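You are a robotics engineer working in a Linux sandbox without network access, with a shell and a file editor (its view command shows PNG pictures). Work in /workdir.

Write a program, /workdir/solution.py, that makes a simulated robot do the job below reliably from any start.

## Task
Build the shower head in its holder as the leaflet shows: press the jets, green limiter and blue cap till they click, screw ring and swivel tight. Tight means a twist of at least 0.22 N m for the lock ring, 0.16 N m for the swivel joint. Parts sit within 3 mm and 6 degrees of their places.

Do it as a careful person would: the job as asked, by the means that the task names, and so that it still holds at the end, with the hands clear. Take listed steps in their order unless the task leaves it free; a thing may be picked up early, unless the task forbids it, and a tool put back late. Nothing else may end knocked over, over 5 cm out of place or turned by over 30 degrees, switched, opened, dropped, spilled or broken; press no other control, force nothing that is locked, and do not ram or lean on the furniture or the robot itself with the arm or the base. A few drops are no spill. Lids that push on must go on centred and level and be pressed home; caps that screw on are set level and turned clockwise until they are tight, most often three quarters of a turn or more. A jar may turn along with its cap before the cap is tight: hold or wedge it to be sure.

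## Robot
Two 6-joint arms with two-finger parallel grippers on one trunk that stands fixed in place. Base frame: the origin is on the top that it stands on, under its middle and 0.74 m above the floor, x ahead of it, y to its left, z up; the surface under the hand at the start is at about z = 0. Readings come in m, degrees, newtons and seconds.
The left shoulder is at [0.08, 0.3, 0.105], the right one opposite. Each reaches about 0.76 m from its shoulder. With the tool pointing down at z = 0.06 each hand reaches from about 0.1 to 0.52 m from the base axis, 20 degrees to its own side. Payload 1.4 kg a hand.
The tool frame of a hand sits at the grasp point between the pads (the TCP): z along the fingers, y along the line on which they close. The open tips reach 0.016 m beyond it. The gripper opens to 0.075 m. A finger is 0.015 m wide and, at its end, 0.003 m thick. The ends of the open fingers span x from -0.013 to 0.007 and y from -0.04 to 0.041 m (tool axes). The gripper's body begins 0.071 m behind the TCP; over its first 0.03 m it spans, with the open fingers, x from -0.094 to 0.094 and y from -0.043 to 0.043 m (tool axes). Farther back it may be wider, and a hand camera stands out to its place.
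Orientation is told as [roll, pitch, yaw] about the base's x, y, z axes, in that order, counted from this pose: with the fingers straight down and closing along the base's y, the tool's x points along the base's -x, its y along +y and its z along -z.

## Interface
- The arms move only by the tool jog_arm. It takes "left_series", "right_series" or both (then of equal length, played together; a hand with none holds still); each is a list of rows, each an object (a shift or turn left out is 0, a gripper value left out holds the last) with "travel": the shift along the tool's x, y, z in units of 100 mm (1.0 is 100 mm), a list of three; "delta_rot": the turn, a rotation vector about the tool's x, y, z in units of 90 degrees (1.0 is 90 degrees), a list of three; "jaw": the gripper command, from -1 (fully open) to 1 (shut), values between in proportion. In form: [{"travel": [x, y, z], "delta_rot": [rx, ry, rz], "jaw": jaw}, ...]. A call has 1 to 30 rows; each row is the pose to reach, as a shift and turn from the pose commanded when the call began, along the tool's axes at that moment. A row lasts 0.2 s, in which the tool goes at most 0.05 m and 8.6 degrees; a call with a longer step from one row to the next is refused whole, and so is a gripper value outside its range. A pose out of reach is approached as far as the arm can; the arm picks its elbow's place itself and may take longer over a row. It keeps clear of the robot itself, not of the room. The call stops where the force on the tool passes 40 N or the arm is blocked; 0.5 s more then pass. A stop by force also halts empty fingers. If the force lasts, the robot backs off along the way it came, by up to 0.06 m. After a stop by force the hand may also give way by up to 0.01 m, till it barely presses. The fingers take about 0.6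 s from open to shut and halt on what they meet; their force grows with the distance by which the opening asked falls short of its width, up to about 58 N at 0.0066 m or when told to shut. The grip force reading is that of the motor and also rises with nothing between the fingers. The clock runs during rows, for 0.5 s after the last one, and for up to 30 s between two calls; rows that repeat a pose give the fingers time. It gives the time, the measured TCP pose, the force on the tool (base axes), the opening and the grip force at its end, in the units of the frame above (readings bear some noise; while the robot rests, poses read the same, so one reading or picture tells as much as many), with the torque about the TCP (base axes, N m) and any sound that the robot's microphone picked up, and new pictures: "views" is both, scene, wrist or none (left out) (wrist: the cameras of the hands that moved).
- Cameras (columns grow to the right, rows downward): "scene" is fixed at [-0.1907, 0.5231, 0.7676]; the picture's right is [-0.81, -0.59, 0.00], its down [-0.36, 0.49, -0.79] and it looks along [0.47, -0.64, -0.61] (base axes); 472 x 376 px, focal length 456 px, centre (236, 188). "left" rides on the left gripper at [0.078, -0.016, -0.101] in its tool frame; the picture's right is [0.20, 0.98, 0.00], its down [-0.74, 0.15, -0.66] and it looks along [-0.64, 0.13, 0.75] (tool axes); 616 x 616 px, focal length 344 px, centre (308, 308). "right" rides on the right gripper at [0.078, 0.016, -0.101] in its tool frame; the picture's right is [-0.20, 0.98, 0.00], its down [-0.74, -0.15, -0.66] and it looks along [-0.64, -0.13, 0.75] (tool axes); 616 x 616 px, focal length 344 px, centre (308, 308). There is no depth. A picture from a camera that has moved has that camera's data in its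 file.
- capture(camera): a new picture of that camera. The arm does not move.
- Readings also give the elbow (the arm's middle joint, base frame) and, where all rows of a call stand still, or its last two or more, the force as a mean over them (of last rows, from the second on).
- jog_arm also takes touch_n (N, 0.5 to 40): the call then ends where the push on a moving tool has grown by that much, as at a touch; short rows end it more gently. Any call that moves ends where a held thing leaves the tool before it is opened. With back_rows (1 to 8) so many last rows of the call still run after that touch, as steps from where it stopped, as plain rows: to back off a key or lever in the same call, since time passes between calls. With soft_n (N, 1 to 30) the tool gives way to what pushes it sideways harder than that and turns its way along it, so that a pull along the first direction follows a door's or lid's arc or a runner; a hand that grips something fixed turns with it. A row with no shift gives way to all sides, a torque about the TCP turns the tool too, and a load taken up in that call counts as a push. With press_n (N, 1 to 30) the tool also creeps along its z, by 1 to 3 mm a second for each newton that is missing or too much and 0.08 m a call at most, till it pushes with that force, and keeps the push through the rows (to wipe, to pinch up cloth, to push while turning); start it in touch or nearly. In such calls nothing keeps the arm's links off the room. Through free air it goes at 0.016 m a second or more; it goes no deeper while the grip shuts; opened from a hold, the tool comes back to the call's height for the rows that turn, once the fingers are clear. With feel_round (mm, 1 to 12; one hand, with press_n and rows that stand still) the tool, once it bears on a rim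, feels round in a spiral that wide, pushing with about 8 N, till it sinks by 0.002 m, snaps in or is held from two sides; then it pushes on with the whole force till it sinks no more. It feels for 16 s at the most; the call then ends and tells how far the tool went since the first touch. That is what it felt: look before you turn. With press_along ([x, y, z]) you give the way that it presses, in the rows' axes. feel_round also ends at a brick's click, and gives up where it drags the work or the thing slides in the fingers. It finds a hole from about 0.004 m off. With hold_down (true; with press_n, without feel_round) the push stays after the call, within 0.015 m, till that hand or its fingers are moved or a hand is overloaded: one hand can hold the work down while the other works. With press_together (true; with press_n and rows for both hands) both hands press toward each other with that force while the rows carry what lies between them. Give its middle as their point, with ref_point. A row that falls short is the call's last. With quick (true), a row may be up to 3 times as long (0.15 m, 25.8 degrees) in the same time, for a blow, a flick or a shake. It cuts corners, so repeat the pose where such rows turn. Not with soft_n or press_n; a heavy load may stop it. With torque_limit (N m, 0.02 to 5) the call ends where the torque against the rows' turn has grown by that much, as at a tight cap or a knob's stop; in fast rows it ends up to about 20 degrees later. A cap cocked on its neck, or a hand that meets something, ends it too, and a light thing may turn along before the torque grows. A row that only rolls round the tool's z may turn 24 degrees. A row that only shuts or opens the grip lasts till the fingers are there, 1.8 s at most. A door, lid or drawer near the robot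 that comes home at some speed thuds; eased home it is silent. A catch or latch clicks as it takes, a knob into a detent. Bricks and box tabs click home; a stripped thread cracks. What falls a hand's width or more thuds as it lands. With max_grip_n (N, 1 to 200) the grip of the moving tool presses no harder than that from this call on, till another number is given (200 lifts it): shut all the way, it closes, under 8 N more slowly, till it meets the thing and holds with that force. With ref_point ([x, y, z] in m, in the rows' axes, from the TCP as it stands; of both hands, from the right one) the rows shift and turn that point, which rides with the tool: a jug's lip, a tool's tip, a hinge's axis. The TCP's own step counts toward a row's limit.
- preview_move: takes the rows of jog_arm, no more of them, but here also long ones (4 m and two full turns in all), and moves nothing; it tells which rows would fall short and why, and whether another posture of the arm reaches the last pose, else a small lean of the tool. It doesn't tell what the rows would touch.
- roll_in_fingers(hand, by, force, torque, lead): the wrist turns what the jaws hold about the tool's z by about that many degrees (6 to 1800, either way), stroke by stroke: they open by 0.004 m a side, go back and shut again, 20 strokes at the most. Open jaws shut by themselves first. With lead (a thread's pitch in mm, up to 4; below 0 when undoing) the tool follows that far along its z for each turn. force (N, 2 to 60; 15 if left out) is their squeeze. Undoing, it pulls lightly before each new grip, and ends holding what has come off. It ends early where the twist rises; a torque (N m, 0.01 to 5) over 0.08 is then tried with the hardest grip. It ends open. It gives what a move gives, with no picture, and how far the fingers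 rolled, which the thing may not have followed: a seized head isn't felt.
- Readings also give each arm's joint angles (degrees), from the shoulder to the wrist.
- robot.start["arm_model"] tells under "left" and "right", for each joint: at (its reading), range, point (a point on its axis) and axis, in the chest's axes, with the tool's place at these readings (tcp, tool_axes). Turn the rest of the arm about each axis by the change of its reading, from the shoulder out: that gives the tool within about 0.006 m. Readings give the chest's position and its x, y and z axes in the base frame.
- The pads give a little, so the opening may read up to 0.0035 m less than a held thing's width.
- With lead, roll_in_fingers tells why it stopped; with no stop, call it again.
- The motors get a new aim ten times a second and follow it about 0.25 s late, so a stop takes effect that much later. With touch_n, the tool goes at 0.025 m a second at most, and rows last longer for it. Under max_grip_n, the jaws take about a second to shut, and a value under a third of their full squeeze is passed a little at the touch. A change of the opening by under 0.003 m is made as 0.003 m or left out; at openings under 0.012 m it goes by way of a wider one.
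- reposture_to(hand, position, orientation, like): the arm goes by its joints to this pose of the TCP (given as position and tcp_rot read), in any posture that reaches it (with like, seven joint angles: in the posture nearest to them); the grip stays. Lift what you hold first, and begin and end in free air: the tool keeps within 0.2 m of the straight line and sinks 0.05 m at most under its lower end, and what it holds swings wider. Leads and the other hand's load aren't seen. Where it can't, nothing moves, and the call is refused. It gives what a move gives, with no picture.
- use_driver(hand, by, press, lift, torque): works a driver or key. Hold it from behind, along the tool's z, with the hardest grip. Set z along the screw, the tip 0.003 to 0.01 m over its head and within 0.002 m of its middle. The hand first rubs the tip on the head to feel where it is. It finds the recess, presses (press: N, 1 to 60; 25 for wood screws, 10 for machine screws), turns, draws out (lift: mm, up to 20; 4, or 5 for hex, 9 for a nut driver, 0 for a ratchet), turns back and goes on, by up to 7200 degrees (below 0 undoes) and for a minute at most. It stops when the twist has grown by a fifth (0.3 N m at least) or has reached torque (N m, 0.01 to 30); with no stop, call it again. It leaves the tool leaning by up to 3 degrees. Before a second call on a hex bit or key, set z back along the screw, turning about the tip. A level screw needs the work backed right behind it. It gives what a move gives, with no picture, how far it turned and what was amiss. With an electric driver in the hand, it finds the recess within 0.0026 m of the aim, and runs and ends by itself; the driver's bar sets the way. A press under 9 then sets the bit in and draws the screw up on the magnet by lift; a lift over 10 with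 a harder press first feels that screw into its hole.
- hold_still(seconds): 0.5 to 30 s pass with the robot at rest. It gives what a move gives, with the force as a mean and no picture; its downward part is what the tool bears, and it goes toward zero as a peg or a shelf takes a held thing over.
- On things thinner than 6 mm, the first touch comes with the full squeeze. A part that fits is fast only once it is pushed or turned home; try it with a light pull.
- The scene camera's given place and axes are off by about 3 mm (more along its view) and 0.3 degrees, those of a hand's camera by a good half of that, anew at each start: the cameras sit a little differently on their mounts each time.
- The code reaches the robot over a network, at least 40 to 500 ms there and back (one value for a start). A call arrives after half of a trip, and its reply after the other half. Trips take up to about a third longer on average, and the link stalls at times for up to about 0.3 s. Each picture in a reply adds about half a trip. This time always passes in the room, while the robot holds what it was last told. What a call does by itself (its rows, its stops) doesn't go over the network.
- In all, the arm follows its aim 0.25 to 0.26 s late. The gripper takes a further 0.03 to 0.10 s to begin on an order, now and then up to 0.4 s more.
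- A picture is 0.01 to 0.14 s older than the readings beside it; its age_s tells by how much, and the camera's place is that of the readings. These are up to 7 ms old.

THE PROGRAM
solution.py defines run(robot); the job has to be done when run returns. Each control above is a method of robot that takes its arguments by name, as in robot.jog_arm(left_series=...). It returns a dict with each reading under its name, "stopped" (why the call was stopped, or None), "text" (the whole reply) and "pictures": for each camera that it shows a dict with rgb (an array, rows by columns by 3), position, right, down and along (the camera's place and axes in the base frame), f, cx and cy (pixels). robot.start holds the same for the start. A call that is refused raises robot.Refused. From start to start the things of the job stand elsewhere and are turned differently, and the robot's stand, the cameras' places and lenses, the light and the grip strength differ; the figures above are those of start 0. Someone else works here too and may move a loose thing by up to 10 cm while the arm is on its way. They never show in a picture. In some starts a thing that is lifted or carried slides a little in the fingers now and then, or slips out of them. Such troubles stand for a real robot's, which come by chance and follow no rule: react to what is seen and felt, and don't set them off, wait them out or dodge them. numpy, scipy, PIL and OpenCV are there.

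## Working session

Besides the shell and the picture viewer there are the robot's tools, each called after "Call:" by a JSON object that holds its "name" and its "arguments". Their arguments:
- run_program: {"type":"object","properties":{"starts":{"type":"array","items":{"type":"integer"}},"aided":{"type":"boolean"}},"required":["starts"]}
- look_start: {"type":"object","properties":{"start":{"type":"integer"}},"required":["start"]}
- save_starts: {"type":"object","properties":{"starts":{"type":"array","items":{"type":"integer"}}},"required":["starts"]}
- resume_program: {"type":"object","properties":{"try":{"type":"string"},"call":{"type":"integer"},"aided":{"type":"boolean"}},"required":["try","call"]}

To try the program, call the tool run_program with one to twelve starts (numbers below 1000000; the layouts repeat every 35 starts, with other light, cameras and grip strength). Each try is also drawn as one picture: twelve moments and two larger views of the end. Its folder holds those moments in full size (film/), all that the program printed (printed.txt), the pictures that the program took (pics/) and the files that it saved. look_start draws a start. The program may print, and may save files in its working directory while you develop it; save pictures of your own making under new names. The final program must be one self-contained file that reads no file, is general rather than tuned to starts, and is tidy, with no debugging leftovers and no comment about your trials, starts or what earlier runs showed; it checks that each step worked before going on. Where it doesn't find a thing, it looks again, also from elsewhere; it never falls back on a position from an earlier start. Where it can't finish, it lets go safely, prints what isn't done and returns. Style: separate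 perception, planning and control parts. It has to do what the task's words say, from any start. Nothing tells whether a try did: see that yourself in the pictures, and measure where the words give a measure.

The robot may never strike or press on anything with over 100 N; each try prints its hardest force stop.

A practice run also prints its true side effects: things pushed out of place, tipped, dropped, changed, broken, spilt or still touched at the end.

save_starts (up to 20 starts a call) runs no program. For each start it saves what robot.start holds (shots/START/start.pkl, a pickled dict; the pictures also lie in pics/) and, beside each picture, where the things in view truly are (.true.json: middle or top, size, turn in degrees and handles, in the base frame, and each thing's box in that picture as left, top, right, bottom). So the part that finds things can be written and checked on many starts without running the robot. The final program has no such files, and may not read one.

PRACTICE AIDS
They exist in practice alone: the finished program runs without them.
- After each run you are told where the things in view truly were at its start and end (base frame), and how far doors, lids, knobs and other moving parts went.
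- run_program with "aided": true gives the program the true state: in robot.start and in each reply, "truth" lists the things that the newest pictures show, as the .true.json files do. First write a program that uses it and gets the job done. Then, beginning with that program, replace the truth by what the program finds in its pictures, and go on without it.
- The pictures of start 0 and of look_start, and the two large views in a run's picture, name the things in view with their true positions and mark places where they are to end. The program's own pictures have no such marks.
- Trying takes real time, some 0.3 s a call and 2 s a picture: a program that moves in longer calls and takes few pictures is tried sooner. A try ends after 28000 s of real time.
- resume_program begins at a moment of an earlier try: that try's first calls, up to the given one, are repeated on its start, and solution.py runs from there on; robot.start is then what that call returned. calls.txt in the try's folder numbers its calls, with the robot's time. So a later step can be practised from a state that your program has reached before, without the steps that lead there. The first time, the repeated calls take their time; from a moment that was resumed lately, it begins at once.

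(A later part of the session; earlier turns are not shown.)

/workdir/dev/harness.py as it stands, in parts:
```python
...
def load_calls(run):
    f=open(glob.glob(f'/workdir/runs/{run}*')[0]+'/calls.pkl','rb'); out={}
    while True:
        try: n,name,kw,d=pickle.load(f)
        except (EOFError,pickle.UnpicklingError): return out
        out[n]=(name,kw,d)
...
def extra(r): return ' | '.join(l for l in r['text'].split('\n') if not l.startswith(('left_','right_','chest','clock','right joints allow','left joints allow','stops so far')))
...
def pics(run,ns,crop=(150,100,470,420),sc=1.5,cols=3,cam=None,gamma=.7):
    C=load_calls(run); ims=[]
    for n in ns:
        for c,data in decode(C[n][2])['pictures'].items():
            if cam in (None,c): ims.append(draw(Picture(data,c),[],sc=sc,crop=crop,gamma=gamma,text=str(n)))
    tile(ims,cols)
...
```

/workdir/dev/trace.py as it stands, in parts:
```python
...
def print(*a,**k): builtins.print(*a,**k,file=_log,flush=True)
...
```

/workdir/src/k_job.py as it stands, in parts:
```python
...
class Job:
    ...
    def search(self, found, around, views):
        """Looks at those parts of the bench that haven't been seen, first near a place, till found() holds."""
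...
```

```bash
cd /workdir; cat src/e_detect.py src/e_scene.py; cat dev/trace.py dev/harness.py dev/build.sh dev/stub.sh dev/sum.sh dev/ed.py
```

```text
# =============================================================================
# Perception: finding the holder, the leaflet and the parts
# =============================================================================

class Palette:
    """Tells colours apart by how they differ from the bench top's, as one camera sees it."""

    TINTS = {"teal": (-0.8, 0.13), "green": (-0.75, -0.5), "blue": (-0.58, 0.7), "orange": (0.55, -0.6),
             "brass": (0.2, -0.9)}
    PALE = np.array([-0.4, 0.92])

    def __init__(self, picture):
        tints, light = self.measure(picture)
        spots = picture.on_level(np.argwhere(np.ones_like(light))[:, ::-1]).reshape(*light.shape, 3)
        ahead = (np.abs(spots[..., :2] - (0.33, 0)) < (0.3, 0.45)).all(2) & ~picture.covered
        bright = tints[ahead & (light > np.percentile(light[ahead], 90) - 0.7)]
        warm = bright @ self.PALE < np.percentile(bright @ self.PALE, 35)
        self.bench = self.commonest(bright, np.median(bright[warm], axis=0))

    @staticmethod
    def measure(picture):
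        logs = np.log(cv2.GaussianBlur(picture.rgb, (0, 0), 0.9) + 0.02)
        return logs[..., ::2] - logs[..., 1:2], logs[..., 1]

    @staticmethod
    def commonest(tints, near):
        for _ in range(3):
            weights = np.exp(-((tints - near) ** 2).sum(1) / (2 * 0.03 ** 2))
            near = (weights @ tints + 30 * near) / (weights.sum() + 30)
        return near

    def masks(self, picture):
        """A mask for each colour, for pale or grey things, and for the bare bench."""
        tints, _ = self.measure(picture)
        tints -= self.commonest(tints[::5, ::5][~picture.covered[::5, ::5]], self.bench)
        along = tints @ np.array([unit(tint) for tint in self.TINTS.values()], np.float32).T
        vivid = along.max(2) > 0.32
        masks = {name: vivid & (along.argmax(2) == index) for index, name in enumerate(self.TINTS)}
        plain = cv2.dilate(vivid.astype(np.uint8), np.ones((5, 5), np.uint8)) == 0
        paleness = cv2.GaussianBlur(tints @ self.PALE, (0, 0), 0.8)
        return {**masks, "pale": plain & (paleness > 0.065), "bench": plain & (np.abs(paleness) < 0.065)}


def blobs(mask, least):
    """The pixels (column, row) of each patch of the mask, largest first."""
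    count, labels, stats, _ = cv2.connectedComponentsWithStats(mask.astype(np.uint8))
    return [np.argwhere(labels == label)[:, ::-1] for label in sorted(range(1, count), key=lambda at: -stats[at, 4])[:12]
            if stats[label, 4] >= least]


def find_holder(picture, masks):
    """The holder's pose, but for a half turn, or None. Its brass stem gives it away."""
    best, doubt = None, spread((12, 12, 0.1), (0.1, 0.1, 8))
    for blob in blobs(masks["brass"] & ~picture.covered, 40)[:6]:
        place = picture.on_level(blob.mean(0), 0.057) * (1, 1, 0)
        for yaw in range(0, 180, 15) if length(place) < 0.9 else ():
            guess = stance(place, yaw)
            match = locate(picture, HOLDER, guess, doubt + picture.doubt(guess))
            if match.count > 120 and match.quality > (best.quality if best else 0.6):
                best = match
    if best:
        seen = picture.pose @ best.pose
        return stance(seen[:3, 3] * (1, 1, 0), bearing(seen[:, 0]))


def find_leaflet(pictures, masks, holder):
    """The pose of the leaflet, which stands off one long side of the holder, or None."""
    edges = LEAFLET.edges
    inner, outer = edges.points - 6 * MM * edges.outwards, edges.points + 10 * MM * edges.outwards
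    places = np.array(list(itertools.product(np.arange(0.19, 0.34, 0.008), np.arange(-0.2, 0.2, 0.008), [0])))
    papers = []
    for picture, mask in zip(pictures, masks):
        light = picture.lab[..., 0] / np.median(picture.lab[..., 0][mask["bench"] & ~picture.covered])
        papers.append(cv2.blur(mask["pale"] * np.clip(light * 2 - 1, 0, 1.2).astype(np.float32), (3, 3)))
    tried = []
    for side, yaw in itertools.product((0, 180), range(-10, 11, 2)):
        facing, scores = holder @ about(UP, side), 0
        for picture, paper in zip(pictures, papers):
            points = carry(about(UP, yaw), np.vstack([inner, outer])) + places[:, None]
            points = carry(inverse(picture.pose) @ facing, points)
            shown = picture.shows(points.reshape(-1, 3)).reshape(len(places), 2, -1).all(1)
            values = sampled(paper, picture.pixels(points)).reshape(len(places), 2, -1)
            scores += (shown * (values[:, 0] - values[:, 1])).sum(1)
        tried.append((scores.max(), facing @ stance(places[scores.argmax()], yaw)))
    score, pose = max(tried, key=lambda entry: entry[0])
    return pose if score > 35 else None


class Thing:
    """A loose part; merit tells how well it has been seen."""

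    def __init__(self, kind, pose, merit=0.0):
        self.kind, self.pose, self.merit = kind, pose, merit

    @property
    def place(self):
        return carry(self.pose, self.kind.middle)

    @property
    def upright(self):
        return self.pose[2, 2] > 0.9


def silhouette(picture, kind, pose):
    """The pixels around a part's own colour. The lower faces of chrome parts mirror the bench."""
    points = carry(pose, kind.body.edges.points if kind.chrome else kind.cloud)
    if kind.chrome:
        points = points[points[:, 2] > points[:, 2].min() + 0.31 * np.ptp(points[:, 2])]
    return picture.pixels(carry(inverse(picture.pose), points))


class Patch:
    """A patch of one colour in a picture, to be explained by a part on the bench."""

    def __init__(self, picture, pixels, clear):
        self.picture, pad = picture, 10 + np.ptp(pixels, axis=0).max() // 2
        self.corner, end = np.maximum(pixels.min(0) - pad, 0), pixels.max(0) + pad
        self.clear = clear[self.corner[1]:end[1], self.corner[0]:end[0]]
        self.mask = self.drawn(pixels)
        self.area, self.middle = self.mask.sum(), self.centroid(self.mask)
        around = cv2.dilate(self.mask, np.ones((7, 7), np.uint8)) > self.mask
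        self.whole = self.clear[around].mean() ** 3

    def drawn(self, pixels):
        return fill_hull(np.zeros(self.clear.shape, np.uint8), pixels - self.corner) & self.clear

    def centroid(self, mask):
        moments = cv2.moments(mask, True)
        return self.corner + np.array([moments["m10"], moments["m01"]]) / max(moments["m00"], 1)

    def overlap(self, kind, pose):
        """How well the part's outline covers the patch (0 to 1); nothing if most of it is hidden."""
        outline = silhouette(self.picture, kind, pose)
        mask = self.drawn(outline)
        if mask.sum() < 0.45 * cv2.contourArea(cv2.convexHull(outline.astype(np.float32))):
            return 0.0
        return (mask & self.mask).sum() / max((mask | self.mask).sum(), 1)

    def laid_over(self, kind, rest, yaw):
        """The pose of a resting part whose outline is centred on the patch."""
        height = carry(rest, kind.middle)[2]
        target = self.picture.on_level(self.middle, height)
        pose = stance(target * (1, 1, 0), yaw) @ rest
        for _ in range(2):
            mask = self.drawn(silhouette(self.picture, kind, pose))
            if mask.any():
                pose = shift(target - self.picture.on_level(self.centroid(mask), height)) @ pose
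        return pose

    def guesses(self, kind, rest):
        """Poses that may explain the patch."""
        expected = self.drawn(silhouette(self.picture, kind, self.laid_over(kind, rest, 0))).sum()
        if not 0.3 * expected < self.area < 2.2 * expected:
            return []
        lying = abs(rest[2, 2]) < 0.9
        yaws = range(0, 180, 10) if lying else range(0, 90, 9) if kind.square else (0,)
        yaw = max(yaws, key=lambda yaw: self.overlap(kind, self.laid_over(kind, rest, yaw)))
        turns = (0, 180, -14, 166, 14, 194) if lying else (0, -9, 9) if kind.square else (0,)
        return [self.laid_over(kind, rest, yaw + turn) for turn in turns]

    def explain(self, kinds, screens):
        """The Thing that fits the patch best, or None."""
        best, highest = None, 0.0
        for kind, guess in [(kind, pose) for kind in kinds for rest in kind.rests for pose in self.guesses(kind, rest)]:
            if self.overlap(kind, guess) < 0.5:
                continue
            match = locate(self.picture, kind.body, guess, on_bench(guess, 2, 7) + self.picture.doubt(guess), screens)
            pose = self.picture.pose @ match.pose
            overlap = self.overlap(kind, pose)
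            score = overlap + 2 * match.quality
            if overlap > (0.6 if kind.chrome else 0.68) and match.quality > 0.3 and score > highest:
                best, highest = Thing(kind, pose, math.sqrt(self.area) * self.whole * overlap * match.quality), score
        return best


def on_bench(pose, millimetres, degrees):
    """The covariance of a pose that may have slid and turned on a level surface."""
    turn = np.kron(np.eye(2), pose[:3, :3])
    return turn.T @ spread((millimetres, millimetres, 0.2), (0.3, 0.3, degrees)) @ turn
class Scene:
    """What is known of the bench: the holder with what is built on it, the leaflet, and the loose parts."""

    CELL = 0.015

    def __init__(self):
        self.holder = self.leaflet = self.cells = self.unseen = None
        self.loose, self.built, self.palettes, self.plate = [], [], {}, np.eye(4)
        self.leaflet_doubt = spread((12, 12, 0.1), (0.1, 0.1, 2))

    def settle(self, holder, leaflet):
        """Takes the fixtures' poses, and lays a grid of cells over the bench."""
        self.holder = holder if carry(inverse(holder), leaflet[:3, 3])[0] > 0 else holder @ about(UP, 180)
        self.leaflet = leaflet
        xs, ys = np.meshgrid(*(np.arange(low, high, self.CELL) for low, high in zip(BENCH_LOW, BENCH_HIGH)))
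        self.cells = carry(self.holder, np.c_[xs.ravel(), ys.ravel(), np.zeros(xs.size)])
        self.unseen = np.ones(xs.shape, bool)

    def masks(self, picture):
        if picture.camera not in self.palettes:
            self.palettes[picture.camera] = Palette(picture)
        if picture.masks is None:
            picture.masks = self.palettes[picture.camera].masks(picture)
        return picture.masks

    def screens(self):
        """The bodies that may hide something, with their poses."""
        return [(HOLDER, self.holder), (LEAFLET, self.leaflet), *((part.kind.body, part.pose) for part in self.built)]

    def fixtures(self):
        """The solids of everything that isn't loose, with their poses."""
        return [(HOLDER_HULL + WALLS, self.holder), (LEAFLET.solids, self.leaflet),
                *((part.kind.hull, part.pose) for part in self.built)]

    def over_bench(self, points, margin=0.0):
        flat = carry(inverse(self.holder), points)[..., :2]
        return ((flat > BENCH_LOW + margin) & (flat < BENCH_HIGH - margin)).all(-1)

    def in_sight(self, eye, spots, balls, held=()):
        """Whether spots of the bench can be seen past the fixtures, the robot and what it holds."""
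        clear = self.over_bench(spots) & (spots[:, 2] < 2 * self.CELL)
        for solids, pose in self.fixtures() + [(thing.kind.hull, thing.pose) for thing in held]:
            back = inverse(pose)
            clear[clear] = ~blocked(solids, carry(back, eye), carry(back, spots[clear]), 4 * MM)
        rays, offsets = spots[clear] - eye, balls[:, :3] - eye
        along = (rays / np.linalg.norm(rays, axis=1, keepdims=True)) @ offsets.T
        clear[clear] = ((offsets ** 2).sum(1) - along.clip(0) ** 2 > (balls[:, 3] + 6 * MM) ** 2).all(1)
        return clear

    def clear_view(self, picture, balls, held):
        """The mask of the pixels that show the bench or what lies loose on it."""
        columns, rows = picture.size // 4
        spots = picture.on_level(np.stack(np.meshgrid(range(columns), range(rows)), -1).reshape(-1, 2) * 4 + 1.5)
        clear = self.in_sight(picture.pose[:3, 3], spots, balls, held).reshape(rows, columns)
        return cv2.resize(clear.astype(np.uint8), picture.size, interpolation=cv2.INTER_NEAREST) & ~picture.covered

    def cells_shown(self, picture, camera, balls, held=()):
        """Which cells of the bench such a picture shows well, all round, from a camera pose."""
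        points = carry(inverse(camera), self.cells)
        shown = picture.shows(points) & (np.linalg.norm(points, axis=1) < min(0.62, 2.4 * camera[2, 3]))
        shown[shown] = self.in_sight(camera[:3, 3], self.cells[shown], balls, held)
        return cv2.erode(shown.reshape(self.unseen.shape).astype(np.uint8), np.ones((3, 3), np.uint8)) > 0

    def refine_leaflet(self, picture):
        match = locate(picture, LEAFLET, self.leaflet, self.leaflet_doubt + picture.doubt(self.leaflet))
        if match.quality > 0.45 and match.count > 40:
            information = np.linalg.inv(np.eye(6) + match.information @ picture.doubt(self.leaflet)) @ match.information
            seen = picture.pose @ match.pose
            self.leaflet = stance(seen[:3, 3] * (1, 1, 0), bearing(seen[:, 0]))
            self.leaflet_doubt = np.linalg.inv(np.linalg.inv(self.leaflet_doubt) + information)

    def update(self, picture, balls, held=()):
        """Forgets the parts whose places the picture shows bare, and notes the parts that it shows."""
        masks, clear = self.masks(picture), self.clear_view(picture, balls, held)
        self.unseen &= ~self.cells_shown(picture, picture.pose, balls, held)
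        for thing in self.loose[:]:
            if self.share(picture, thing, "bench", clear) > 0.75:
                self.loose.remove(thing)
        for colour in dict.fromkeys(kind.colour for kind in KINDS):
            mask = masks[colour] & clear
            if colour == "pale":
                mask = cv2.morphologyEx(mask, cv2.MORPH_OPEN, np.ones((3, 3), np.uint8))
                mask = cv2.morphologyEx(mask, cv2.MORPH_CLOSE, np.ones((5, 5), np.uint8))
            for pixels in blobs(mask, 60 if colour == "pale" else 20):
                thing = Patch(picture, pixels, clear).explain([k for k in KINDS if k.colour == colour], self.screens())
                if thing and thing.merit > 1:
                    self.note(thing)

    def share(self, picture, thing, colour, clear):
        """The share of a thing's outline that has this colour; nothing if too little of it is in view."""
        if carry(inverse(picture.pose), thing.place)[2] < 0.03:
            return 0.0
        outline = silhouette(picture, thing.kind, thing.pose)
        inside = (fill_hull(np.zeros(clear.shape, np.uint8), outline) & clear) > 0
        if inside.sum() < max(0.4 * cv2.contourArea(cv2.convexHull(outline.astype(np.float32))), 25):
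            return 0.0
        return self.masks(picture)[colour][inside].mean()

    def note(self, thing):
        """Adds a sighting unless a better one holds its place. A piece of a large part may look like a small one."""
        rivals = [other for other in self.loose if other.kind.colour == thing.kind.colour
                  and length(other.place - thing.place) < max(0.8 * (other.kind.radius + thing.kind.radius), 0.024)]
        if all(thing.merit > 0.8 * other.merit * (other.kind.radius / thing.kind.radius) ** 1.5 for other in rivals):
            self.loose = [other for other in self.loose if other not in rivals] + [thing]

    def forget(self, thing):
        self.loose = [other for other in self.loose if other is not thing]

    def of_kind(self, kind):
        return [thing for thing in self.loose if thing.kind is kind]
"""dev-only tracing around the real program"""
exec(open('/workdir/dev/harness.py').read())
import builtins,traceback,functools
_log=open('log.txt','w')
def print(*a,**k): builtins.print(*a,**k,file=_log,flush=True)
class Rec:
    def __init__(s,robot,first=0):
        s._r=robot; s.start=robot.start; s.Refused=robot.Refused; s.n=first; s.truth=[]; s.f=open('calls.pkl','wb'); s.keep('start',{},robot.start)
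    def keep(s,name,kw,r):
        d=dict(r); d['pictures']={c:{**p,'rgb':cv2.imencode('.png',p['rgb'],[cv2.IMWRITE_PNG_COMPRESSION,1])[1]} for c,p in (r.get('pictures') or {}).items()}
        pickle.dump((s.n,name,kw,d),s.f); s.f.flush(); s.last=r
        if r.get('pictures') and 'truth' in r: s.truth=r['truth']
        e=extra(r) if name in('jog_arm','reposture_to') else ''
        if e and e!='heard: snap' and 'torque grew' not in e: print(f'      #{s.n} !! {e[:230]}')
    def __getattr__(s,name):
        if name.startswith('__'): raise AttributeError(name)
        def call(**kw):
            s.n+=1; r=getattr(s._r,name)(**kw); s.keep(name,kw,r); return r
        return call
REC=None; JOB=None
def V(v,n=1): return '('+' '.join(f'{x:.{n}f}' for x in v)+')'
def after(cls,name,fn):
    old=getattr(cls,name)
    @functools.wraps(old)
    def new(self,*a,**k):
        t=time.process_time(); r=old(self,*a,**k); s=fn(self,r,*a,**k); t=time.process_time()-t
        if s: print(f'#{REC.n} {name} {s}'+(f' [{t:.0f}s]' if t>3 else ''))
        return r
    setattr(cls,name,new)
def tr(kind,place,r=.03):
    T=[t for t in REC.truth if KIND.get(t['name']) is kind and length(np.array(t['centre'][:2])-place[:2])<r]
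    return ' '.join(f"T{V(carry(inverse(JOB.scene.holder),np.array(t['centre']))*1e3,0)}/{t.get('tilt')}" for t in T[:2])
def hp(p): return V(carry(inverse(JOB.scene.holder),p)*1e3,0)
def held_s(h): return f'{V(h[:3,3]*1e3)} ax{V(h[:2,2]*57.3)}'
QUAL=[]
_locate=locate
def locate(*a,**k): m=_locate(*a,**k); QUAL.append(m); return m
def q(i=-1): return f'q{QUAL[i].quality:.2f}/{QUAL[i].count}'
after(Scene,'settle',lambda s,r,*a:f'holder {V(s.holder[:2,3]*1e3,0)} {bearing(s.holder[:,0]):.1f} leaflet {hp(s.leaflet[:3,3])}')
after(Hand,'get_bearings',lambda s,r:f'{s.side} views {len(s.calibration.views)} off {V(np.degrees(s.calibration.values[:6]))} loose {len(s.scene.loose)}')
after(Job,'search',lambda s,r,f,a,n:(f'{bool(r)} '+' '.join(f'{t.kind.name[:3]}{hp(t.place)}{t.merit:.0f}' for t in s.scene.loose)) if n!=14 else None)
after(Job,'plan',lambda s,r,st,*a:f'{st.kind.name} {hp(r[0].thing.place)} tilt0 {tilt_of(r[0].thing.pose):.0f} by {r[0].arm.side} tilt {r[0].tilt:.0f} ease {r[0].ease:.1f} '+('direct' if r[1] is None else f'relay to {tilt_of(r[1]):.0f}'))
after(Hand,'hover_over',lambda s,r,g:'REPLAN' if r[0] is None else None)
after(Hand,'close_on',lambda s,r,*a:f'{held_s(s.load.pose)} {q()} w {s.width}')
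def _wl(old):
    def new(s,p):
        h=s.load.pose; old(s,p); d=inverse(h)@s.load.pose
        print(f'#{REC.n}   load {held_s(s.load.pose)} d{V((s.load.pose-h)[:3,3]*1e3)} {angle_between(d[:3,2],UP):.1f}deg {q(-4)} {max(m.quality for m in QUAL[-3:]):.2f} w {s.width}')
    return new
Hand.watch_load=_wl(Hand.watch_load)
after(Hand,'put_down',lambda s,r,p:f'{hp(p[:3,3])} now '+' '.join(f'{t.kind.name[:3]}{hp(t.place)}{t.merit:.0f}/{tilt_of(t.pose):.0f} {tr(t.kind,t.place)}' for t in s.scene.loose if length(t.place-p[:3,3])<.06))
after(Fitting,'line_up',lambda s,r:f'yaw {wrapped(s.yaw-bearing(s.mark[:3,3]-s.hand.linkage.root)):.0f} stroke {s.entry.stroke} ease {s.entry.ease:.1f}')
PECKS=[]; FIT=[None]
def _enter(old):
    def new(s):
        PECKS.clear(); FIT[0]=s
        try: old(s)
        finally: FIT[0]=None; print(f'#{REC.n} enter',*PECKS)
    return new
Fitting.enter=_enter(Fitting.enter)
after(Arm,'glide_down',lambda s,r,*a:FIT[0] and PECKS.append(V((FIT[0].foot()-UP*FIT[0].step.mouth)*1e3)))
after(Fitting,'lower',lambda s,r:f'{V((s.foot()-UP*s.step.free)*1e3)}' if abs(s.foot()[2]-s.step.free)>.0012 else None)
after(Fitting,'push',lambda s,r,f:f'{s.clicked()} F {s.hand.reply[s.hand.side+"_contact_force"]} {V((s.foot()-UP*s.step.home)*1e3)}')
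TW=[]
_note=Arm.note
def _n(s,r): _note(s,r); TW.append(s.torque[2])
Arm.note=_n
def _turn(old):
    def new(s,*a):
        TW.clear(); r=old(s,*a); print(f'#{REC.n}   turn {r[0]:.0f} {r[1]} {V((s.foot()-UP*s.step.home)*1e3)} w {s.hand.width} T {V(TW,2)}'); return r
    return new
Fitting.turn=_turn(Fitting.turn)
after(Fitting,'in_place',lambda s,r:f'{s.step.kind.name} {r} fast {s.fast} h {(s.height-s.step.home)*1e3:.1f} {q()} {tr(s.step.kind,carry(s.mark,s.step.spot),.02)}')
after(Fitting,'sight_mark',lambda s,r,p:f'holder {q(-2)} guide {q()} mark {V(carry(inverse(s.scene.holder),s.mark[:3,3])*1e3)} plate {V(s.scene.plate[:2,3]*1e3)} {bearing(s.scene.plate[:,0]):.1f}')
after(Fitting,'come_down',lambda s,r,*a:f'tilt {180-tilt_of(s.held):.0f} stroke {s.entry.stroke} {q()} mark {V(carry(inverse(s.scene.holder),s.mark[:3,3])*1e3)}')
_run=run
def _init(old):
    def new(s,robot): global JOB; JOB=s; old(s,robot)
    return new
Job.__init__=_init(Job.__init__)
def run(robot):
    global REC
    REC=Rec(robot); t=time.process_time()
    try: _run(REC)
    except Exception: print(traceback.format_exc())
    print(f'cpu {time.process_time()-t:.0f}')
exec(open('/workdir/dev/lib.py').read())
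def load_calls(run):
    f=open(glob.glob(f'/workdir/runs/{run}*')[0]+'/calls.pkl','rb'); out={}
    while True:
        try: n,name,kw,d=pickle.load(f)
        except (EOFError,pickle.UnpicklingError): return out
        out[n]=(name,kw,d)
def decode(d): return {**d,'pictures':{c:{**p,'rgb':cv2.imdecode(p['rgb'],1)} for c,p in d['pictures'].items()}}
def extra(r): return ' | '.join(l for l in r['text'].split('\n') if not l.startswith(('left_','right_','chest','clock','right joints allow','left joints allow','stops so far')))
KIND={'jet insert':JET,'water spreader':SPREADER,'back shell':SHELL,'lock ring':RING,'flow limiter':LIMITER,'swivel joint':SWIVEL,'grit filter':FILTER,'dust cap':CAP}
def all_truth(start):
    seen={}
    for f in glob.glob(f'/workdir/shots/{start}/pics/*.true.json'):
        for t in json.load(open(f))['things']: seen[(t['name'],tuple(t['centre'][:2]))]=t
    return list(seen.values())
def survey_data(run):
    d=pickle.load(open(glob.glob(f'/workdir/runs/{run}*')[0]+'/meta.pkl','rb')); C=load_calls(run); cal=Calibration(Linkage('right'),d['cal'][0]); cal.adopt(*d['cal'][1:]); d['pics']=[]; d['calibration']=cal; d['start']=decode(C[0][2])
    for tag,side,n,q,w,tr in d['meta']:
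        if side in C[n][2]['pictures']: p=HandPicture(decode(C[n][2])['pictures'][side],cal,q,w); p.tag,p.truth=tag,tr; d['pics'].append(p)
    return d
def pics(run,ns,crop=(150,100,470,420),sc=1.5,cols=3,cam=None,gamma=.7):
    C=load_calls(run); ims=[]
    for n in ns:
        for c,data in decode(C[n][2])['pictures'].items():
            if cam in (None,c): ims.append(draw(Picture(data,c),[],sc=sc,crop=crop,gamma=gamma,text=str(n)))
    tile(ims,cols)
def aims_of(C,side='right'):
    """joint aims of each row of each call, by chaining the rows"""
    L=Linkage(side); d=C[0][2]; cmd=pose_from_reading(d[side+'_position'],d[side+'_tcp_rot']); out={}
    for n in sorted(C):
        name,kw,d=C[n]
        if name=='reposture_to' and kw['hand']==side: cmd=pose_from_reading(kw['position'],kw['orientation'])
        if name=='jog_arm' and side+'_series' in kw:
            P=[cmd@twist(np.r_[np.array(r['travel'])/10,np.array(r['delta_rot'])*math.pi/2]) for r in kw[side+'_series']]
            out[n]=[L.solve(p) for p in P]; cmd=P[-1]
            if 'now the measured one' in d['text']: cmd=pose_from_reading(d[side+'_position'],d[side+'_tcp_rot'])
    return out
def reading(d,side='right'): return Linkage(side).solve(pose_from_reading(d[side+'_position'],d[side+'_tcp_rot']))
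class Stop(BaseException): pass
class Replay:
    class Refused(Exception): pass
    def __init__(s,run,last): s.C=load_calls(run); s.n=0; s.last=last; s.start=decode(s.C[0][2])
    def __getattr__(s,name):
        if name.startswith('__'): raise AttributeError(name)
        def call(**kw):
            s.n+=1
            if s.n>s.last: raise Stop()
            assert s.C[s.n][0]==name,(s.n,name,s.C[s.n][0]); return decode(s.C[s.n][2])
        return call
def replay(run,last):
    """runs the program on the recorded replies till it asks for call last+1; gives the job and the stack's locals"""
    job=Job(Replay(run,last))
    try: job.build()
    except Stop as e:
        tb=e.__traceback__; frames={}
        while tb: frames[tb.tb_frame.f_code.co_name]=tb.tb_frame.f_locals; tb=tb.tb_next
        return job,frames
#!/bin/bash
# final single file
cd /workdir; first=1; : > solution.py
for f in src/*.py; do [ $first = 1 ] || printf '\n\n' >> solution.py; first=0; cat $f >> solution.py; done
python3 -m py_compile solution.py && wc -l solution.py; rm -rf __pycache__
#!/bin/bash
echo "exec(open('/workdir/dev/trace.py').read())" > /workdir/solution.py
#!/bin/bash
# summary of runs with the given prefix
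for d in /workdir/runs/$1*; do echo "== $(basename $d): $(tail -1 $d/calls.txt | cut -c1-40)"; grep -E "Trying|Giving|Traceback|Error|is built|!!|^cpu" $d/log.txt | cut -c1-${2:-200}; done
def _p(f): return f'/workdir/src/{f}.py' if '/' not in f else f
def sub(f,a,b,c=1):
    s=open(_p(f)).read(); assert s.count(a)>=1,(f,a); open(_p(f),'w').write(s.replace(a,b) if c==0 else s.replace(a,b,c))
def span(f,a,b,new):
    s=open(_p(f)).read(); i=s.index(a); j=s.index(b,i) if b else len(s); open(_p(f),'w').write(s[:i]+new+s[j:])
```

```bash
cd /workdir; for d in runs/032* runs/031* runs/029*; do echo "$d: $(grep ' enter ' $d/log.txt | awk -F'(' '{printf "%d ", NF-1}')"; done; grep -n -B8 -A12 "gripped as planned" runs/032_start12/log.txt | cut -c1-260 | head -60
```

```text
runs/032_start10: 1 1 3 1 1 1 1 1 1 1 3 
runs/032_start12: 1 2 2 2 1 1 1 2 
runs/032_start4: 1 1 1 19 1 1 1 4 1 1 2 2 
runs/032_start5: 2 1 1 19 1 1 1 1 1 1 1 2 
runs/032_start6: 1 1 1 19 1 1 1 1 1 1 1 5 
runs/032_start7: 1 1 8 1 1 1 2 1 1 4 10 
runs/032_start8: 1 1 2 1 1 1 1 1 1 1 1 
runs/032_start9: 1 1 1 19 1 1 1 4 3 2 1 2 
runs/031_start0: 1 1 1 1 1 1 1 2 1 1 2 
runs/031_start2: 1 1 2 19 1 1 1 2 2 1 1 1 
runs/029_start0: 10 2 3 1 
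runs/029_start1: 1 1 1 1 1 1 1 3 1 1 3 
runs/029_start2: 5 2 4 3 
runs/029_start3: 1 1 1 13 1 1 1 5 1 1 1 
30-#68 sight_mark holder q0.76/195 guide q0.82/157 mark (-0.2 0.1 0.0) plate (-0.0 0.0) 0.1
31-#69   load (2.8 -0.0 28.1) ax(-9.4 0.0) d(-0.1 0.0 0.0) 0.0deg q0.87/51 0.86 w 0.0203
32-#69 line_up yaw -116 stroke 0 ease 21.9
33-#72 enter (0.9 0.9 -1.2) (-0.0 -0.5 -5.8)
34-#77 push True F [1.3, 0.6, 18.7] (-0.2 -2.2 -1.7)
35-#81 sight_mark holder q0.76/205 guide q0.81/141 mark (-0.3 0.7 -0.1) plate (0.0 0.0) -0.0
36-#81 in_place jet True fast True h 0.4 q0.86/45 T(-41 -31 23)/0
37-#81 plan jet (-57 386 9) tilt0 0 by right tilt -20 ease 35.4 direct
38:Trying again: the jet wasn't gripped as planned.
39-#91 search True she(76 -215 24)44 cap(120 149 8)44 fil(-63 177 10)16 swi(-167 10 16)28 loc(-148 -211 3)9 lim(124 44 8)31 spr(-18 268 7)114 jet(-57 384 10)14
40-#91 plan jet (-57 384 10) tilt0 0 by right tilt 20 ease 39.0 direct
41-#96 close_on (5.4 -0.0 27.9) ax(-19.0 0.0) q0.88/83 w 0.0203
42-#97   load (5.2 -0.2 28.2) ax(-18.9 -0.1) d(-0.2 -0.2 0.3) 0.2deg q0.95/50 0.96 w 0.0203
43-#98   load (5.4 -0.2 27.8) ax(-18.7 -0.1) d(0.2 0.0 -0.3) 0.2deg q0.70/45 0.76 w 0.0203
44-#98 sight_mark holder q0.75/171 guide q0.81/135 mark (0.2 -0.3 0.0) plate (0.0 0.0) -0.0
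45-#99   load (5.5 -0.1 27.7) ax(-18.6 -0.0) d(0.0 0.1 -0.1) 0.1deg q0.74/42 0.82 w 0.0203
46-#99 line_up yaw -76 stroke 0 ease 22.9
47-#102 enter (-1.2 -0.5 -1.6) (0.6 -0.8 -6.8)
48-#106 push True F [-1.2, -0.1, 15.2] (0.0 -1.9 -2.3)
49-#110 sight_mark holder q0.75/177 guide q0.78/118 mark (0.9 -0.5 -0.1) plate (0.0 0.0) 0.3
50-#110 in_place jet True fast True h 0.2 q0.83/48 T(29 -31 23)/0
```

```bash
cd /workdir; export OMP_NUM_THREADS=1; cat > /tmp/t.py <<'E'
exec(open('/workdir/dev/harness.py').read())
C=load_calls('032_start12')
for n in range(81,92):
    name,kw,d=C[n]; print(n,name,len(kw.get('right_series',[])),kw.get('right_series',[{}])[-1].get('jaw'),d.get('right_position'),d.get('right_tcp_rot'),d.get('right_width'),d.get('right_grasp_force'),list(d['pictures']),extra(d))
pics('032_start12',[82,83,84,85,86,87,88,89,90],crop=(100,50,520,470),sc=1.1)
E
python3 /tmp/t.py; sed -n 50,200p runs/032_start12/log.txt | grep -E "Trying|plan|bearings" | cut -c1-200
```

```text
81 jog_arm 2 -0.01333333333333342 [0.329, -0.2425, 0.0784] [-1.2, -8.3, -101.8] 0.0382 0.0 ['right'] 
82 jog_arm 30 -0.17333333333333334 [0.3951, -0.0343, 0.1591] [-16.0, -0.7, 93.1] 0.0442 0.0 [] 
83 jog_arm 12 -0.17333333333333334 [0.3, 0.1697, 0.0759] [-0.2, 17.1, 178.7] 0.0442 0.0 ['right'] 
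84 jog_arm 5 -0.17333333333333334 [0.3047, 0.1659, 0.0422] [-0.3, 17.3, 178.4] 0.0442 0.0 ['right'] 
85 jog_arm 9 -0.17333333333333334 [0.3008, 0.1682, 0.0291] [-0.6, 17.3, 178.3] 0.0442 0.0 [] 
86 jog_arm 2 -0.17333333333333334 [0.3005, 0.1682, 0.0282] [-0.6, 17.3, 178.3] 0.0442 0.1 [] 
87 capture 0 None None None None None ['right'] taken
88 jog_arm 2 1.0 [0.3004, 0.1677, 0.025] [-0.2, 17.3, 178.5] 0.0255 59.0 [] 
89 jog_arm 2 -0.17333333333333334 [0.3004, 0.1677, 0.025] [-0.2, 17.3, 178.5] 0.0445 0.2 [] 
90 jog_arm 7 -0.17333333333333334 [0.3032, 0.1634, 0.0745] [0.0, 17.3, 178.4] 0.0445 0.1 [] 
91 jog_arm 13 -1.0 [0.3187, -0.0476, 0.2086] [3.5, -31.7, 99.7] 0.0749 0.0 ['right'] 
#110 plan spreader (-18 268 7) tilt0 0 by right tilt 10 ease 47.7 direct
#129 plan shell (76 -215 24) tilt0 0 by right tilt 10 ease 49.0 direct
#146 plan lock ring (-148 -211 3) tilt0 0 by right tilt 20 ease 51.3 direct
#254 plan limiter (124 44 8) tilt0 0 by right tilt 10 ease 48.5 direct
#276 plan swivel (-167 10 16) tilt0 92 by left tilt -52 ease 20.1 relay to 0
Trying again: the left hand doesn't see the holder.
#286 plan swivel (-167 10 16) tilt0 92 by left tilt -52 ease 20.4 relay to 0
Trying again: the left hand doesn't see the holder.
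#295 plan swivel (-167 10 16) tilt0 92 by left tilt -52 ease 20.4 relay to 0
Trying again: the left hand doesn't see the holder.
#304 plan swivel (-167 10 16) tilt0 92 by left tilt -52 ease 20.4 relay to 0
Trying again: the left hand doesn't see the holder.
#313 plan swivel (-167 10 16) tilt0 92 by left tilt -52 ease 20.4 relay to 0
Trying again: the left hand doesn't see the holder.
#322 plan swivel (-167 10 16) tilt0 92 by left tilt -52 ease 20.4 relay to 0
Trying again: the left hand doesn't see the holder.
#331 plan swivel (-167 10 16) tilt0 92 by left tilt -52 ease 20.4 relay to 0
Trying again: the left hand doesn't see the holder.
#340 plan swivel (-167 10 16) tilt0 92 by left tilt -52 ease 20.4 relay to 0
Trying again: the left hand doesn't see the holder.
#349 plan swivel (-167 10 16) tilt0 92 by left tilt -52 ease 20.4 relay to 0
Trying again: the left hand doesn't see the holder.
#358 plan swivel (-167 10 16) tilt0 92 by left tilt -52 ease 20.4 relay to 0
Trying again: the left hand doesn't see the holder.
#367 plan swivel (-167 10 16) tilt0 92 by left tilt -52 ease 20.4 relay to 0
Trying again: the left hand doesn't see the holder.
#376 plan swivel (-167 10 16) tilt0 92 by left tilt -52 ease 20.4 relay to 0
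Trying again: the left hand doesn't see the holder.
```

View /workdir/tmp/a.png

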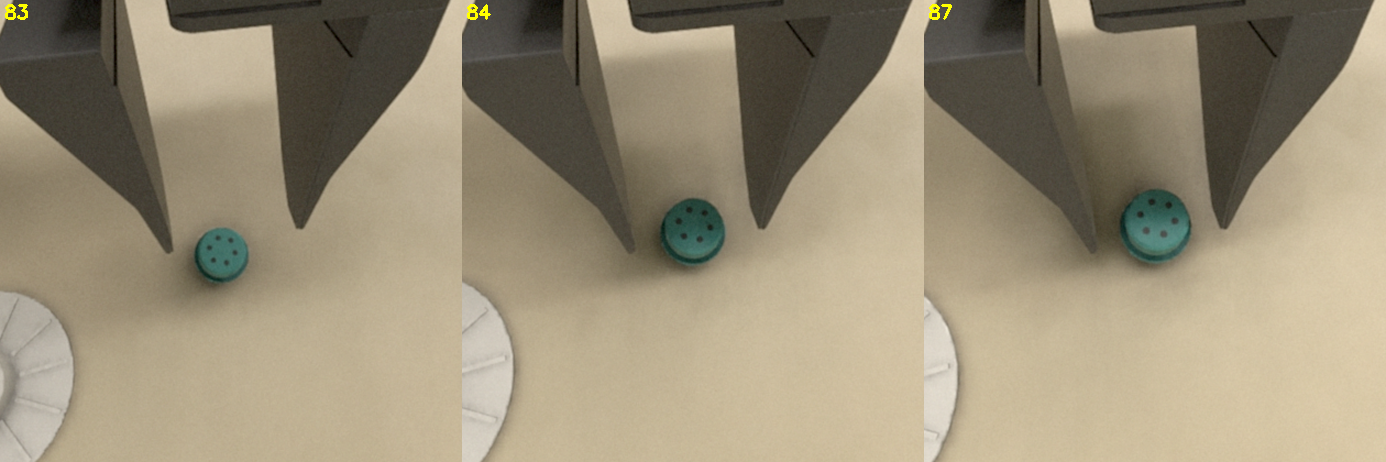

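```bash
cd /workdir; export OMP_NUM_THREADS=1; cat > /tmp/t.py <<'E'
import glob,re
for f in sorted(glob.glob('/workdir/runs/0[23]*/log.txt')):
    for l in open(f):
        m=re.search(r' d\((\S+) (\S+) (\S+)\) (\S+)deg',l)
        if m:
            x,y,z,a=map(float,m.groups())
            if max(abs(x),abs(z))>1.5 or a>3: print(f.split('/')[3],l.strip()[:150])
E
python3 /tmp/t.py
```

```text
029_start3 #49   load (-1.1 0.1 26.9) ax(-0.2 0.0) d(-1.3 0.1 -1.8) 0.3deg q0.96/38 0.96 w 0.0204
031_start0 #64   load (7.6 0.2 26.8) ax(-28.2 -0.1) d(-1.9 0.2 -0.9) 0.1deg q0.98/49 0.98 w 0.0204
031_start2 #45   load (3.0 0.0 26.7) ax(-5.9 0.1) d(-0.1 0.0 -0.8) 3.3deg q0.50/50 0.66 w 0.0203
032_start10 #388   load (1.6 0.0 20.7) ax(-19.5 -0.2) d(-1.5 0.0 -1.8) 0.3deg q0.97/35 0.97 w 0.0347
032_start12 #136   load (6.5 0.1 52.3) ax(-10.0 0.1) d(-0.2 0.1 -2.1) 0.2deg q0.60/228 0.60 w 0.0369
032_start4 #169   load (7.2 0.2 53.2) ax(-10.0 0.1) d(-0.5 0.2 -1.6) 0.1deg q0.67/240 0.67 w 0.0345
032_start4 #313   load (-38.6 0.3 40.9) ax(44.6 0.2) d(-1.7 0.0 1.0) 1.2deg q0.67/104 0.78 w 0.0293
032_start5 #160   load (7.7 0.2 20.3) ax(-29.0 0.0) d(0.9 0.2 -1.6) 0.7deg q0.74/164 0.75 w 0.0285
032_start6 #437   load (5.6 0.2 28.4) ax(-20.0 -0.1) d(-2.2 0.2 -1.6) 0.4deg q0.94/43 0.88 w 0.0142
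032_start8 #94   load (1.1 -0.0 27.8) ax(-9.7 -0.1) d(-1.6 -0.0 -1.5) 0.2deg q0.99/47 0.99 w 0.0203
032_start9 #88   load (5.1 0.0 28.2) ax(-19.6 -0.0) d(-1.6 0.0 -0.5) 0.0deg q0.94/49 0.96 w 0.0203
```

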